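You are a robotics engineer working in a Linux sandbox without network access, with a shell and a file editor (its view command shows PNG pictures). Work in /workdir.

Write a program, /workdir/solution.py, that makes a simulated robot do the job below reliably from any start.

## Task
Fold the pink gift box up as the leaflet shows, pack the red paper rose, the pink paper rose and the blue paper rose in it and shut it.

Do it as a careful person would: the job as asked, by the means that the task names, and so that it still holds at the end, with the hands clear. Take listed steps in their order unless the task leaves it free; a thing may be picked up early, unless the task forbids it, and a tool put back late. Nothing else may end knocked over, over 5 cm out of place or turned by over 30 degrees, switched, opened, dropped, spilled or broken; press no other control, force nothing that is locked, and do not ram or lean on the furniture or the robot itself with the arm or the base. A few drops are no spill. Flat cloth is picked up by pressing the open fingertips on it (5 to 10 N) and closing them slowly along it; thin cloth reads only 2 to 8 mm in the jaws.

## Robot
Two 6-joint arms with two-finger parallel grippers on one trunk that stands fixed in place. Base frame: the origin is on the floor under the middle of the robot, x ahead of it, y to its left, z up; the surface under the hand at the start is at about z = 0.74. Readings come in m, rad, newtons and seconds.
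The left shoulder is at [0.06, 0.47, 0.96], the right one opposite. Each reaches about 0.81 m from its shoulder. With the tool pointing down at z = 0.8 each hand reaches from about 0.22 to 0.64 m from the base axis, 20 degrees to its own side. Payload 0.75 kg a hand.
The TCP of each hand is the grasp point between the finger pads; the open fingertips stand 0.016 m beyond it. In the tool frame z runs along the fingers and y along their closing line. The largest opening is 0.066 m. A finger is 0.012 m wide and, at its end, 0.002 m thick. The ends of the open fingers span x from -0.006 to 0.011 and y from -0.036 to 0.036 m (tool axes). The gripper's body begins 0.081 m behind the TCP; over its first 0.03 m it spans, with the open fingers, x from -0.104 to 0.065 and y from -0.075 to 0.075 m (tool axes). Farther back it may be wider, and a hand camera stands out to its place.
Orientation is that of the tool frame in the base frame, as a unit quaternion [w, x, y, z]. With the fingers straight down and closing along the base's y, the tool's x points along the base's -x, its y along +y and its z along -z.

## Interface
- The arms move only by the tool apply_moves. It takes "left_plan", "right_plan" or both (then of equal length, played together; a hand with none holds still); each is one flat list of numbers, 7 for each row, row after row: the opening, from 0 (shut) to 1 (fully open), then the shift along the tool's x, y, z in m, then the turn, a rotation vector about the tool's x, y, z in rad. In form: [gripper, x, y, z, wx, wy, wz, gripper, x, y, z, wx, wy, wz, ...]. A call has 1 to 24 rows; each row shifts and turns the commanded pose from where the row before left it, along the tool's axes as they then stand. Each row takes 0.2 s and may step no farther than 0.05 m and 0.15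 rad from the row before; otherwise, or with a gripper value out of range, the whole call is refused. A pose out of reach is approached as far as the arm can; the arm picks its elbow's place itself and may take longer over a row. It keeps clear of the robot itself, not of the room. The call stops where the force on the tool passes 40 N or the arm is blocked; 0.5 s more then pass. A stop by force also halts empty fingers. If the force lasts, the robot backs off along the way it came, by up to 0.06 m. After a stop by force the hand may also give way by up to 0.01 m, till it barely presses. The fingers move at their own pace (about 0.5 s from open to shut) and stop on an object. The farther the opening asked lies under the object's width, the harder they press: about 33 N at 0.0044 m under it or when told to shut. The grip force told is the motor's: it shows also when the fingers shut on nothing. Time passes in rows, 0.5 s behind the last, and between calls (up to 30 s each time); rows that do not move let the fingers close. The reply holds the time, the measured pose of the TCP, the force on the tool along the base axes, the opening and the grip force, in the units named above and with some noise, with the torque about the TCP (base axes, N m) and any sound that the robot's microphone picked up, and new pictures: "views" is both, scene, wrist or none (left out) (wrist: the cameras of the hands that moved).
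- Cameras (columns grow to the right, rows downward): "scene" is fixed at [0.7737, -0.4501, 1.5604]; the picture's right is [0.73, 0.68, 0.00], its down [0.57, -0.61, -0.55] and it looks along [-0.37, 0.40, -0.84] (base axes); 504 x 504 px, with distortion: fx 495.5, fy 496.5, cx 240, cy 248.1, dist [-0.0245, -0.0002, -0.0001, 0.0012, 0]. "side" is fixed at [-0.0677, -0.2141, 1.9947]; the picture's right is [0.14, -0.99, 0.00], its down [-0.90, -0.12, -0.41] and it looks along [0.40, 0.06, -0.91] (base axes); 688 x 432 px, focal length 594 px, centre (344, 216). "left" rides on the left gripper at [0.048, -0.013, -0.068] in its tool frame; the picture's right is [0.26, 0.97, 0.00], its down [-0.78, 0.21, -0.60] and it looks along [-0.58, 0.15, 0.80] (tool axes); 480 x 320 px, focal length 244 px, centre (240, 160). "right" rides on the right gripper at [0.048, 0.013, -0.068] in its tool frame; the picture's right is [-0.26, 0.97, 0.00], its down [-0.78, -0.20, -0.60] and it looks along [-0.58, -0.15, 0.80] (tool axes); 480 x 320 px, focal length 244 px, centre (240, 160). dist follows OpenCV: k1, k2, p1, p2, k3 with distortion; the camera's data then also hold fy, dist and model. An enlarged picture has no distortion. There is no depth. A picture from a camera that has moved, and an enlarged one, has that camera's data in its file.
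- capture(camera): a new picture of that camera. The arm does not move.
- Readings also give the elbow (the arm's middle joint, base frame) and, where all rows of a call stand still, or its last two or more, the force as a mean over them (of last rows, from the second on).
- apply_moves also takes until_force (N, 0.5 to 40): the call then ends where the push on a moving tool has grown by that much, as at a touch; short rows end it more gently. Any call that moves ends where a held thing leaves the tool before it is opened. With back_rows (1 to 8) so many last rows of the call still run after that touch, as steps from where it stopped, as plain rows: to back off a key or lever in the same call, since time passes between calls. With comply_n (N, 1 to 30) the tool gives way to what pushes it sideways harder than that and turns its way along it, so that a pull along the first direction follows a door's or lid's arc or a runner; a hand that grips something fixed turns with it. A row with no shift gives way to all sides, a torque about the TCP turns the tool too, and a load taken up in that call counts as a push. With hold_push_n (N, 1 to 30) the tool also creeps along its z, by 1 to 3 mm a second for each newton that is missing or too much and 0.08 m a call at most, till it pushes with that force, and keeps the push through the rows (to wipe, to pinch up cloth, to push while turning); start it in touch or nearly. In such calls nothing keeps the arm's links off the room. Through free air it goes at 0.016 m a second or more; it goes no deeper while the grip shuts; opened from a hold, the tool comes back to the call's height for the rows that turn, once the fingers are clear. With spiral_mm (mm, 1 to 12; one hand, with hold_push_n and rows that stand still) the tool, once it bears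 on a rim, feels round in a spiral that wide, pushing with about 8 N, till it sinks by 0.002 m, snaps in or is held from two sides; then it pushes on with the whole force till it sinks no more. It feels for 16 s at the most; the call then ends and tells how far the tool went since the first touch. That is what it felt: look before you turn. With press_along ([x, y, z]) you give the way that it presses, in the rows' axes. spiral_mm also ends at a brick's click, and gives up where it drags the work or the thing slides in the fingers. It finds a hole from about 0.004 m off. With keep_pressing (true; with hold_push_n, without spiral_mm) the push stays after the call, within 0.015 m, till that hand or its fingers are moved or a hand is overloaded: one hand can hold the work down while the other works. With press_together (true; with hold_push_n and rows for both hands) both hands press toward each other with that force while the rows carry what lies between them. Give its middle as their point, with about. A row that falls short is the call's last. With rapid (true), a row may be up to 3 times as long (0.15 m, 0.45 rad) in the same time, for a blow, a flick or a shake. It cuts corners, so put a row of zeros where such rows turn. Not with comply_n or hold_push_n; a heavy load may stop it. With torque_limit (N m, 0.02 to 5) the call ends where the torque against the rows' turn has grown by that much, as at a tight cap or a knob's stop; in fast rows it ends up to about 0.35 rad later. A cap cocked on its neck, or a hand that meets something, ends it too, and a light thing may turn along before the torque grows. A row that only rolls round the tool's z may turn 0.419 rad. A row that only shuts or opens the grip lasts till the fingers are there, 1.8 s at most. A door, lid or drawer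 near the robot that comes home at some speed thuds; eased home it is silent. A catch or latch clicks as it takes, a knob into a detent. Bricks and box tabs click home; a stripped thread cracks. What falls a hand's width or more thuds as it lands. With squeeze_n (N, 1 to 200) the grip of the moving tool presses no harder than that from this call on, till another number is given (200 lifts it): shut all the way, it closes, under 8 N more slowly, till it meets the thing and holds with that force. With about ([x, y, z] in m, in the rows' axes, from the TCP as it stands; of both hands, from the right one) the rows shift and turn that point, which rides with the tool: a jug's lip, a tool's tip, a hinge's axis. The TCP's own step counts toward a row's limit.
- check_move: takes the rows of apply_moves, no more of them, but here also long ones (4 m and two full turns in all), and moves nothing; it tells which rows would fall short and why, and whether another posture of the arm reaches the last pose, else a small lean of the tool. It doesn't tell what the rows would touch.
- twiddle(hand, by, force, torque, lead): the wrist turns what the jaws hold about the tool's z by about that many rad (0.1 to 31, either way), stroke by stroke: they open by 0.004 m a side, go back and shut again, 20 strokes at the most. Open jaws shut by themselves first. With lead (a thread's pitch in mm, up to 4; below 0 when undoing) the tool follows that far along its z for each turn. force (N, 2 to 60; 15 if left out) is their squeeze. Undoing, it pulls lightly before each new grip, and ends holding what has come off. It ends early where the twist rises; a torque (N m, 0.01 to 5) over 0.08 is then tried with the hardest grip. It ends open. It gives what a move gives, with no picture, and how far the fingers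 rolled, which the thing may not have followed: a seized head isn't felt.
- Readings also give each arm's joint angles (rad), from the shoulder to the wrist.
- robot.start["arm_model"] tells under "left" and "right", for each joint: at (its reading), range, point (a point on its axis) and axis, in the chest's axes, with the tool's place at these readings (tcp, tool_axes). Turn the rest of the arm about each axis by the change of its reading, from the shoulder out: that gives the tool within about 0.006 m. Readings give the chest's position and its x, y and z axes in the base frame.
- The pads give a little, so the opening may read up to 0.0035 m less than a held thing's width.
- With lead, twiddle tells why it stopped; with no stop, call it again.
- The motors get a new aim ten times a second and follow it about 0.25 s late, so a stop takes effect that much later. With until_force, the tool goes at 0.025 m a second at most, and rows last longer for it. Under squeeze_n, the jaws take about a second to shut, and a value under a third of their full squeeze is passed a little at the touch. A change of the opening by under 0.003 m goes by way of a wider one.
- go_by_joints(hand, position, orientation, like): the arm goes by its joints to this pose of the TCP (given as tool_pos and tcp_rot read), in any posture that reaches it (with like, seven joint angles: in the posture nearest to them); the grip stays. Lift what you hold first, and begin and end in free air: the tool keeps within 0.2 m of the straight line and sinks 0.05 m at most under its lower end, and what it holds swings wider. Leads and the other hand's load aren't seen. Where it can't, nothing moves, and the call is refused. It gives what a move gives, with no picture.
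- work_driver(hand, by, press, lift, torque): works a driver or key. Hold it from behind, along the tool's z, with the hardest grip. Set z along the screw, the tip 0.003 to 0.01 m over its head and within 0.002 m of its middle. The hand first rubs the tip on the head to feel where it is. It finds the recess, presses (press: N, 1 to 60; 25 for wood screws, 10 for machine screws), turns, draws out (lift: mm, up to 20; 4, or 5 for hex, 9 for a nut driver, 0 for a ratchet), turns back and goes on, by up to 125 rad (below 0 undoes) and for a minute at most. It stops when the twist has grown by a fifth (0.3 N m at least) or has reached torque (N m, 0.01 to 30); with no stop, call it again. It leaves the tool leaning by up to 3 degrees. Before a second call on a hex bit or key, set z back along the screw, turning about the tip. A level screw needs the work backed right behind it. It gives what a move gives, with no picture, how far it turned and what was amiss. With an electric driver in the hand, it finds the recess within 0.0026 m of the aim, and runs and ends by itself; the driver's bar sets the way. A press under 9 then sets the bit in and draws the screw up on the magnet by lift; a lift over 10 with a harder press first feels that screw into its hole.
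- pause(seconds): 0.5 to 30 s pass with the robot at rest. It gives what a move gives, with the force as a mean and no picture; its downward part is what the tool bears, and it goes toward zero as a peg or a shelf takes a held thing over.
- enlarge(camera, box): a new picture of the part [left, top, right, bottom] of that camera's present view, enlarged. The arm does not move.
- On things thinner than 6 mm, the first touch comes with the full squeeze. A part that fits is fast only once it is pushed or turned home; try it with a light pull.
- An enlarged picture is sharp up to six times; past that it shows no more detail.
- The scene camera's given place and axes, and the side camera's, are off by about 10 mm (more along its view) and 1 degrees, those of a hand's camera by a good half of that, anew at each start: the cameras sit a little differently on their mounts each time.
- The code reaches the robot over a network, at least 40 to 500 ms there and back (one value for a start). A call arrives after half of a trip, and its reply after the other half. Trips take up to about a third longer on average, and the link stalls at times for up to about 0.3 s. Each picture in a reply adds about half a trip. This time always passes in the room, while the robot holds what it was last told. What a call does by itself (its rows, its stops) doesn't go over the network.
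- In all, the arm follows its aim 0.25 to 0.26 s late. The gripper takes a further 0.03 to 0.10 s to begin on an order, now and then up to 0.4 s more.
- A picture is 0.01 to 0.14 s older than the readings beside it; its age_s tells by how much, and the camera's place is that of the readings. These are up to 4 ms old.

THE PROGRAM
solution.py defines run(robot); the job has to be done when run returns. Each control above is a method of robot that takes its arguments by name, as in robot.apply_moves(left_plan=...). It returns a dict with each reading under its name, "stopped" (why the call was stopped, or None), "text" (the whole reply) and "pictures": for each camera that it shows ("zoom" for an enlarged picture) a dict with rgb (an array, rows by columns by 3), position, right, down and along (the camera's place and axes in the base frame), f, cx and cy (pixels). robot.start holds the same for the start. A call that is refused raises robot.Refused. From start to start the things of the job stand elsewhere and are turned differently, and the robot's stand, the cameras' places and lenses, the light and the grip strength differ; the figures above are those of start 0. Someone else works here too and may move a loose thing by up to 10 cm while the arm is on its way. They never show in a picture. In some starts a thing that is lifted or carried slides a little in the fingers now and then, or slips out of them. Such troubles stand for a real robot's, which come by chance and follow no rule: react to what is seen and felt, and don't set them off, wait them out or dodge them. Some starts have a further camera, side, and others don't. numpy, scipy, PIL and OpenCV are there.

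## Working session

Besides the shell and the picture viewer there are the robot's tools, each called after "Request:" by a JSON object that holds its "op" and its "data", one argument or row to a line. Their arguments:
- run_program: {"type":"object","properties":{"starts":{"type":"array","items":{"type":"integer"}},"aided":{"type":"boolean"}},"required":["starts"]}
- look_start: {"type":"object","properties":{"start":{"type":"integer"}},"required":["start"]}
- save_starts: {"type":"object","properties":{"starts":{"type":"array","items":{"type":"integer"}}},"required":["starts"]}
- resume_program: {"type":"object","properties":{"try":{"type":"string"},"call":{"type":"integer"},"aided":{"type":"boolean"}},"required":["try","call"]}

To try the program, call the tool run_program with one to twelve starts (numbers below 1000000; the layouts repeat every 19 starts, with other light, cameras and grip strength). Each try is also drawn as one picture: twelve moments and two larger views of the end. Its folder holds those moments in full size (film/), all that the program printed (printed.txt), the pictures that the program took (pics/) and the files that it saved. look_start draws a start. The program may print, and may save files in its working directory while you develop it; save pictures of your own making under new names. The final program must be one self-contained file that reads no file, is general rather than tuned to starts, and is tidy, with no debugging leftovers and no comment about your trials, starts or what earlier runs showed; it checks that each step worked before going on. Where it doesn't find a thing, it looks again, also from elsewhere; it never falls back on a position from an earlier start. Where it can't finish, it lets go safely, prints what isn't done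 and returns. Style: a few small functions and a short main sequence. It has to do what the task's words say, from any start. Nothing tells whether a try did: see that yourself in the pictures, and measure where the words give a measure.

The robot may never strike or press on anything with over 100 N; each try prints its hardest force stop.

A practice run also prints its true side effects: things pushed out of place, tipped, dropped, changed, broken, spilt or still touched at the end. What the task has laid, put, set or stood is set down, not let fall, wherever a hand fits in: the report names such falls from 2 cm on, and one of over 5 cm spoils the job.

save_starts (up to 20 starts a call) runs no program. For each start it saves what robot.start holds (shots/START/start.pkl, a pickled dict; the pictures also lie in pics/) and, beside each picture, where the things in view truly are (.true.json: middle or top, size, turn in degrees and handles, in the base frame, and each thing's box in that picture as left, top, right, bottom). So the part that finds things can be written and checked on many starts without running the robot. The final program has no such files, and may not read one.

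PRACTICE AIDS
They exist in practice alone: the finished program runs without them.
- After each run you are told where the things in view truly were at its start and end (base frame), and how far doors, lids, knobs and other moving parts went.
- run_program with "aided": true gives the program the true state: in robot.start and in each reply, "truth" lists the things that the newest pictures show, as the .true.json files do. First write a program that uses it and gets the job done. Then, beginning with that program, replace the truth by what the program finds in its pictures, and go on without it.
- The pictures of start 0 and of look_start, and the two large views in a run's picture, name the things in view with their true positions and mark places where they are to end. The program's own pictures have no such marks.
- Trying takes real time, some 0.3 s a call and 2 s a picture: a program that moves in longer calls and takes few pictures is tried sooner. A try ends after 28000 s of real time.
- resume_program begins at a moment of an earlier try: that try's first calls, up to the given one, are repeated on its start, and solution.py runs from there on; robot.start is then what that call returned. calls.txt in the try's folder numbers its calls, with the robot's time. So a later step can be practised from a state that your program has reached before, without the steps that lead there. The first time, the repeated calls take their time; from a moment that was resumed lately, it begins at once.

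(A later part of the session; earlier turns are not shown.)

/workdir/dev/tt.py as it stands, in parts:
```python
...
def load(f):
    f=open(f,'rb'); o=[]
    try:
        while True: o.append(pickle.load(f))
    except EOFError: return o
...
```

```bash
cd /workdir; cat tmp/map.py; python3 tmp/map.py; ls tmp/*.png | head -30; ls runs | tail -12; cat dev/e16.py | head -40; cat dev/e17.py
```

```text
import pickle,json,glob,numpy as np,cv2,sys
exec(open('dev/core.py').read()); exec(open('dev/vision.py').read()); exec(open('dev/flat.py').read())
tiles=[]
for s in map(int,sys.argv[1:]):
    st=pickle.load(open(f'shots/{s}/start.pkl','rb'))
    T={}
    for f in glob.glob(f'shots/{s}/pics/*.true.json'):
        for t in json.load(open(f))['things']:
            if 'centre' in t: T[(t['name'],tuple(t['centre']))]=t
    cam='side' if 'side' in st['pictures'] else 'scene'
    v=View(st['pictures'][cam]); r=0.0022
    xs=np.arange(.78,.1,-r); ys=np.arange(.48,-.52,-r)
    P=np.stack(np.broadcast_arrays(xs[:,None],ys[None],.74),-1)
    im=cv2.remap(v.picture['rgb'],v.project(P).astype(np.float32),None,cv2.INTER_LINEAR).copy()
    px=lambda x,y:(int((.48-y)/r),int((.78-x)/r))
    for (n,c),t in T.items():
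        if n in('paper rose','glue applicator','fringed pompom'): cv2.circle(im,px(*c[:2]),10,{'p':(255,255,255),'g':(0,255,0),'f':(0,0,0)}[n[0]],1)
    for pl,col in (((.35,-.05,0),(0,0,255)),):
        cv2.polylines(im,[np.array([px(*p[:2]) for p in carry(planar(*pl),np.c_[OUTLINE,OUTLINE[:,0]*0])])],True,col,1)
    cv2.putText(im,f'{s} {cam}',(4,16),0,.55,(255,0,0),2); tiles.append(im)
while len(tiles)%4: tiles.append(tiles[0]*0)
cv2.imwrite('tmp/a.png',np.vstack([np.hstack(tiles[i:i+4]) for i in range(0,len(tiles),4)])[...,::-1])
tmp/a.png
tmp/leaf.png
tmp/scenes0.png
tmp/scenes12.png
tmp/scenes18.png
tmp/scenes6.png
053_start1
054_start1
055_start1
056_start1
057_start1
057_start3
057_start5
058_start1
059_start1
060_start1
061_start1
062_start1
def run(robot):
    rig,ex=restore(robot,BLOB)
    T=rig.robot.truth
    box=truebox(rig)
    def st(t):
        state(rig,box,t,'right' if 'press' in t else 'left')
        if t in ('closed','press 26','done'): zoom(rig,'scene',carry(box,[0,.07,.05]),0.14)
    raise_front(rig,truebox(rig),T['wall top']['now']+T['inner wall']['now'],st); mark(rig,'up')
    roll_front(rig,truebox(rig),[T[k]['now'] for k in ('front wall','wall top','inner wall')],st); mark(rig,'closed')
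    press_top(rig,truebox(rig),st); mark(rig,'front')
def trial(rig,hand,name,pt,out,spin,depth,pinch=4,seat=3.3,press=27,angles=(3,9),force=None,tag=''):
    arm=rig.arms[hand]; hinge=hinge_frame(truebox(rig),pt,out); back=min(46,63-depth); names=name.split('+')
    ang=lambda: round(sum(rig.robot.truth[n]['now'] for n in names),1)
    def stance(*numbers, **more): return straddle(hinge, spin, back, *numbers, **more)
    def rd():
        p=inverse(hinge)@arm.pose; a,c=sorted([carry(p,[0,s*arm.opening/2,0])[[0,2]]*1e3 for s in (1,-1)],key=lambda x:x[0])
        return f"({a[0]:.1f},{a[1]:.1f})({c[0]:.1f},{c[1]:.1f}) {arm.squeeze:.0f}N F{np.round(arm.load[:3]@hinge[:3,:3])[[0,2]]} a={ang()} | "
    rig.hop(hand, stance(SEATED, 66, lift=20)[0], grip=1, squeeze_n=200)
    rig.fly(hand, stance(SEATED, 66, lift=7)[0])
    rig.move({hand: [stance(SEATED, 66, lift=1), stance(SEATED, 66, press)]})
    press -= np.clip(arm.load[2] - press, 0, 8)
    arm.correct(arm.errors - np.eye(18)[11] * np.clip(tip_heights(arm, hinge)[0] - 2.5, -3, 3) * MM)
    s=rd()
    opening = touching_opening(depth, back, 0, SEATED)
    for _ in range(4):
        rig.move({hand: [stance(SEATED, opening, press, pinch=1.5)] * 2})
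        if arm.squeeze > 2.5: break
        opening = arm.opening / MM - 1.5
    felt = arm.opening / MM + arm.squeeze / 20
    reach = back + (felt - touching_opening(depth, back, 0, SEATED))
    inner, outer = tip_heights(arm, hinge)
    roll = SEATED - np.clip(outer - inner + seat, 0, 3)
    if force: rig.move({hand: [stance(roll, felt, press), stance(roll, felt, press, pinch=66)]},squeeze_n=force)
    else: rig.move({hand: [stance(roll, felt, press), stance(roll, felt, press, pinch=pinch)]})
    s+=rd()
    for a in angles:
        r=carrying_roll(depth, reach, 0, a); o=touching_opening(depth, reach, a, r)
        rig.move({hand:[stance(r,o,press,pinch=66 if force else pinch)]}); s+=rd()
    log(f'[{rig.robot.n}]',tag,s)
    rig.move({hand:[stance(0,o+1,16),stance(0,66,10),stance(0,66,lift=10)]},squeeze_n=200)
def run(robot):
    rig,ex=restore(robot,BLOB)
    rig.hop('right',park_pose('right'))
    iw=('left','wall top+inner wall',(0,123),90,90,44)
    for tag,k in (('base',{}),('base',{}),('seat4.5',dict(seat=4.5)),('seat2',dict(seat=2)),('pinch6',dict(pinch=6)),('pinch2.5',dict(pinch=2.5)),('f10',dict(force=10)),('f16',dict(force=16))):
        trial(rig,*iw,tag=tag,**k)
    rig.hop('left',park_pose('left'))
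    for spec in (('right','lid flap',(0,-262.7),-90,90,34.2),('right','left lid wing',(68,-205),0,90,34.4)):
        for tag,k in (('base',{}),('seat4.5',dict(seat=4.5)),('seat2',dict(seat=2)),('f12',dict(force=12))):
            trial(rig,*spec,tag=spec[1]+' '+tag,**k)Traceback (most recent call last):
  File "/workdir/tmp/map.py", line 22, in <module>
    cv2.imwrite('tmp/a.png',np.vstack([np.hstack(tiles[i:i+4]) for i in range(0,len(tiles),4)])[...,::-1])
                            ~~~~~~~~~^^^^^^^^^^^^^^^^^^^^^^^^^^^^^^^^^^^^^^^^^^^^^^^^^^^^^^^^^^
    return _nx.concatenate(arrs, 0, dtype=dtype, casting=casting)
           ~~~~~~~~~~~~~~~^^^^^^^^^^^^^^^^^^^^^^^^^^^^^^^^^^^^^^^
ValueError: need at least one array to concatenate
```

```bash
cd /workdir; python3 tmp/map.py 0 1 2 3 4 5 6 7 8 9 10 11; cp tmp/a.png tmp/map0.png; python3 tmp/map.py 12 13 14 15 16 17 18; cp tmp/a.png tmp/map1.png
```

```text
(no output)
```

View /workdir/tmp/map0.png

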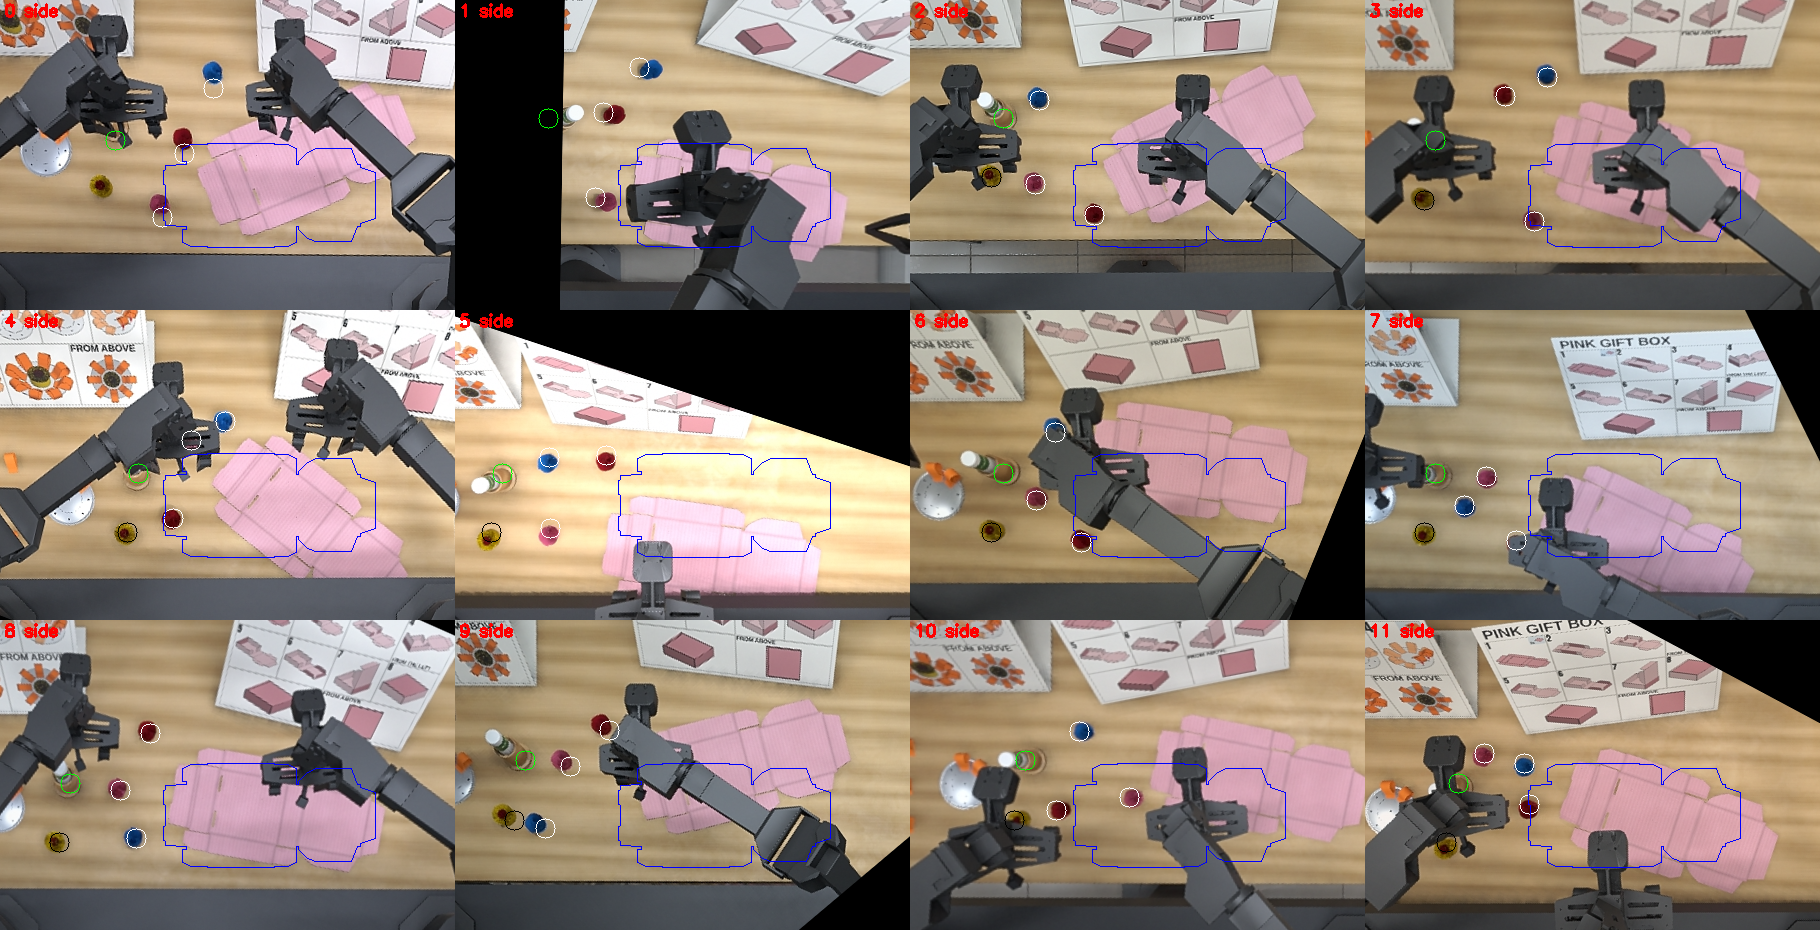

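View /workdir/tmp/map1.png

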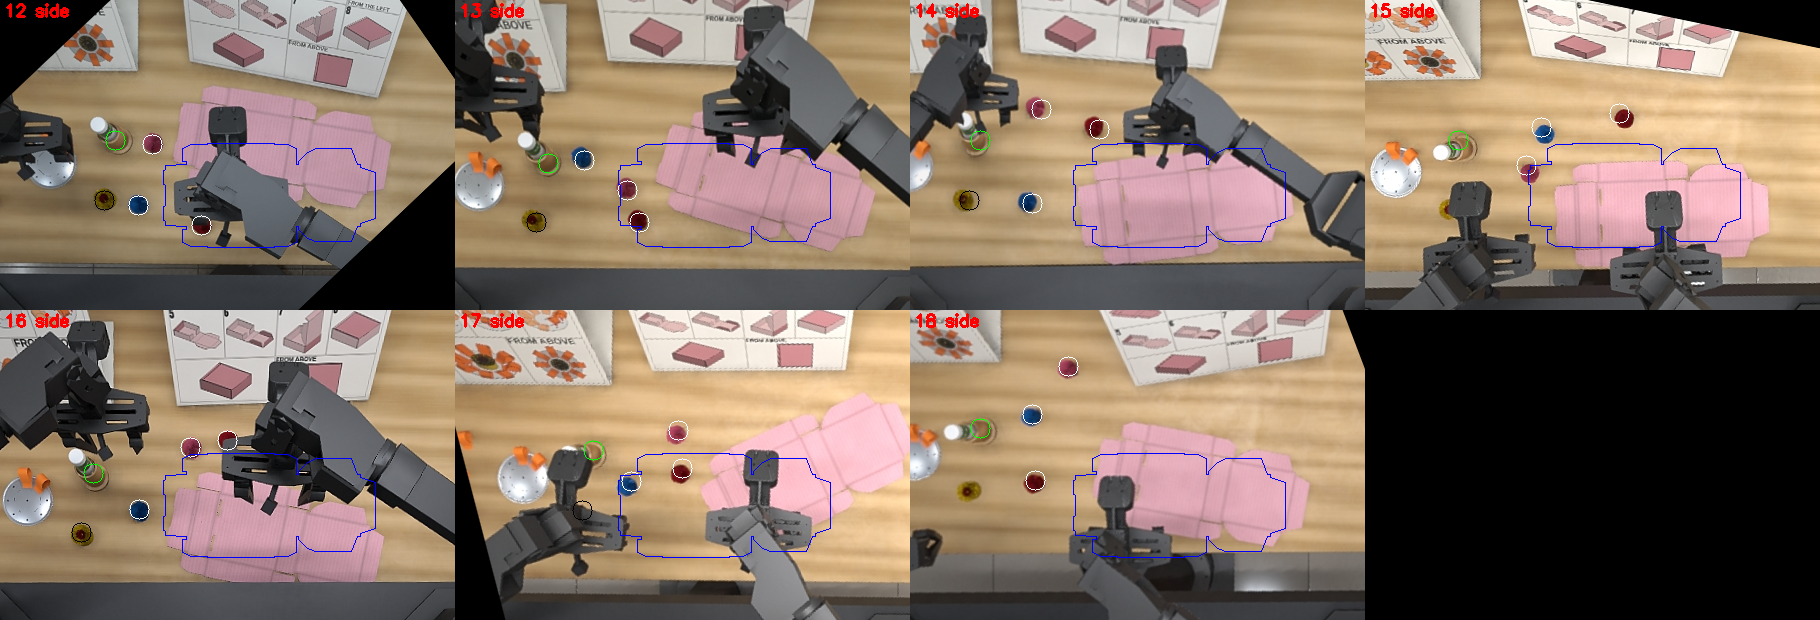

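```bash
cd /workdir; sed -n 1,32p dev/old/vision.py; python3 - <<'E'
import json,glob,pickle,numpy as np
for s in range(19):
    T={}
    for f in glob.glob(f'shots/{s}/pics/*.true.json'):
        for t in json.load(open(f))['things']: T[t['name']]=t
    st=pickle.load(open(f'shots/{s}/start.pkl','rb'))
    print(s,T['pink gift box']['centre'][2],np.round(st['left_tool_pos'],2),np.round(st['right_tool_pos'],2),np.round(st['chest position'],3),np.round(st['chest axes'][0],3))
print(sorted(T)); print(T['paper rose']); print([ (k,v.get('centre'),v.get('size')) for k,v in T.items() if 'leaf' in k or 'glue' in k or 'pompom' in k or 'card' in k])
E
ls runs/062_start1; head -c 1500 runs/062_start1/printed.txt; head -5 runs/062_start1/calls.txt; ls shots; df -h . | tail -1; du -sh runs
```

```text
# ---------------------------------------------------------------- pictures

class View:
    """A picture with its camera."""

    def __init__(self, picture, arm=None):
        self.picture, self.arm = picture, arm
        self.rgb = picture["rgb"].astype(np.float32)
        self.pose = self.given = camera_frame(picture)
        if arm:
            self.joints, self.opening = arm.joints, arm.opening
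            self.place()
        red, green, blue = np.moveaxis(self.rgb, 2, 0)
        self.pinkness = cv2.GaussianBlur(red + blue - 2 * green, (0, 0), 0.7)
        self.brightness = cv2.GaussianBlur(self.rgb.max(axis=2), (0, 0), 0.7)
        dark = cv2.morphologyEx((self.rgb.mean(axis=2) < 75).astype(np.uint8), cv2.MORPH_OPEN, np.ones((7, 7)))
        self.blocked = cv2.dilate(dark, np.ones((9, 9)))

    def place(self, errors=None):
        """Sets the hand camera's true pose from what is known of its arm's errors."""
        errors = self.arm.errors if errors is None else errors
        self.pose = self.arm.correction(self.joints, errors) @ self.given @ twist(errors[12:])
        return self.pose

    def misses(self, points, found, normals, pose=None):
        return ((self.project(points, pose) - found) * normals).sum(axis=1)

    def project(self, points, pose=None):
        local = carry(inverse(self.pose if pose is None else pose), points)
        flat = local[..., :2] / np.maximum(local[..., 2:], 1e-3)
        lens = self.picture
0 0.741 [0.34 0.09 1.04] [ 0.38 -0.18  0.97] [-0.   -0.    0.96] [1. 0. 0.]
1 0.741 [0.36 0.2  0.98] [ 0.33 -0.13  1.02] [0.   0.   0.96] [1. 0. 0.]
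2 0.741 [0.36 0.21 0.99] [ 0.33 -0.11  1.01] [ 0.   -0.    0.96] [1. 0. 0.]
3 0.741 [0.37 0.2  0.97] [ 0.33 -0.11  1.02] [ 0.   -0.    0.96] [1. 0. 0.]
4 0.741 [0.34 0.07 1.01] [ 0.37 -0.19  1.02] [0.   0.   0.96] [1. 0. 0.]
5 0.741 [0.38 0.4  1.  ] [0.29 0.01 1.05] [0.   0.   0.96] [1. 0. 0.]
6 0.741 [0.37 0.27 1.02] [ 0.35 -0.07  0.97] [-0.    0.    0.96] [1. 0. 0.]
7 0.741 [0.41 0.26 1.04] [ 0.29 -0.03  1.05] [-0.    0.    0.96] [1. 0. 0.]
8 0.741 [0.4  0.27 0.98] [ 0.33 -0.12  1.  ] [-0.    0.    0.96] [1. 0. 0.]
9 0.741 [0.45 0.36 1.  ] [ 0.35 -0.04  0.98] [-0.   -0.    0.96] [1. 0. 0.]
10 0.741 [0.34 0.1  1.01] [ 0.37 -0.19  0.98] [-0.    0.    0.96] [1. 0. 0.]
11 0.741 [0.39 0.15 0.98] [ 0.27 -0.09  1.06] [0.   0.   0.96] [1. 0. 0.]
12 0.741 [0.38 0.25 0.98] [ 0.28 -0.07  1.04] [ 0.   -0.    0.96] [1. 0. 0.]
13 0.741 [0.36 0.21 1.02] [ 0.32 -0.15  1.05] [-0.    0.    0.96] [1. 0. 0.]
14 0.741 [0.42 0.27 0.97] [ 0.35 -0.06  1.01] [-0.   -0.    0.96] [1. 0. 0.]
15 0.741 [0.33 0.11 1.  ] [ 0.32 -0.15  1.02] [0.   0.   0.96] [1. 0. 0.]
16 0.741 [0.38 0.16 0.98] [ 0.28 -0.09  1.05] [-0.    0.    0.96] [1. 0. 0.]
17 0.741 [0.35 0.05 1.  ] [ 0.36 -0.22  1.  ] [-0.    0.    0.96] [1. 0. 0.]
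18 0.741 [0.36 0.26 1.05] [ 0.35 -0.06  0.97] [-0.    0.    0.96] [1. 0. 0.]
['glue applicator', 'paper rose', 'pink gift box', 'pink gift box back wall', 'pink gift box front wall', 'pink gift box inner wall', 'pink gift box inside', 'pink gift box left back ear', 'pink gift box left front ear', 'pink gift box left side', 'pink gift box right back ear', 'pink gift box right front ear', 'pink gift box right side', 'pink gift box wall top']
{'name': 'paper rose', 'centre': [0.551, 0.211, 0.754], 'size': [0.042, 0.041, 0.027], 'yaw': -63.0, 'tilt': 0, 'foot_top_z': [0.74, 0.767], 'box': [160, 123, 186, 148]}
[('glue applicator', [0.52, 0.325, 0.804], [0.03, 0.03, 0.1])]
calls.txt
film
film.png
log.txt
looks.pkl
pics
printed.txt
snaps.pkl
solution.py
1 2.6 s apply_moves
2 4.8 s apply_moves
3 6.1 s pause
4 6.2 s capture
5 10.1 s apply_moves
0
1
10
11
12
13
14
15
16
17
18
2
3
4
5
6
7
8
9
/dev/vda        252G  1.7G   80G   3% /
194M	runs
```

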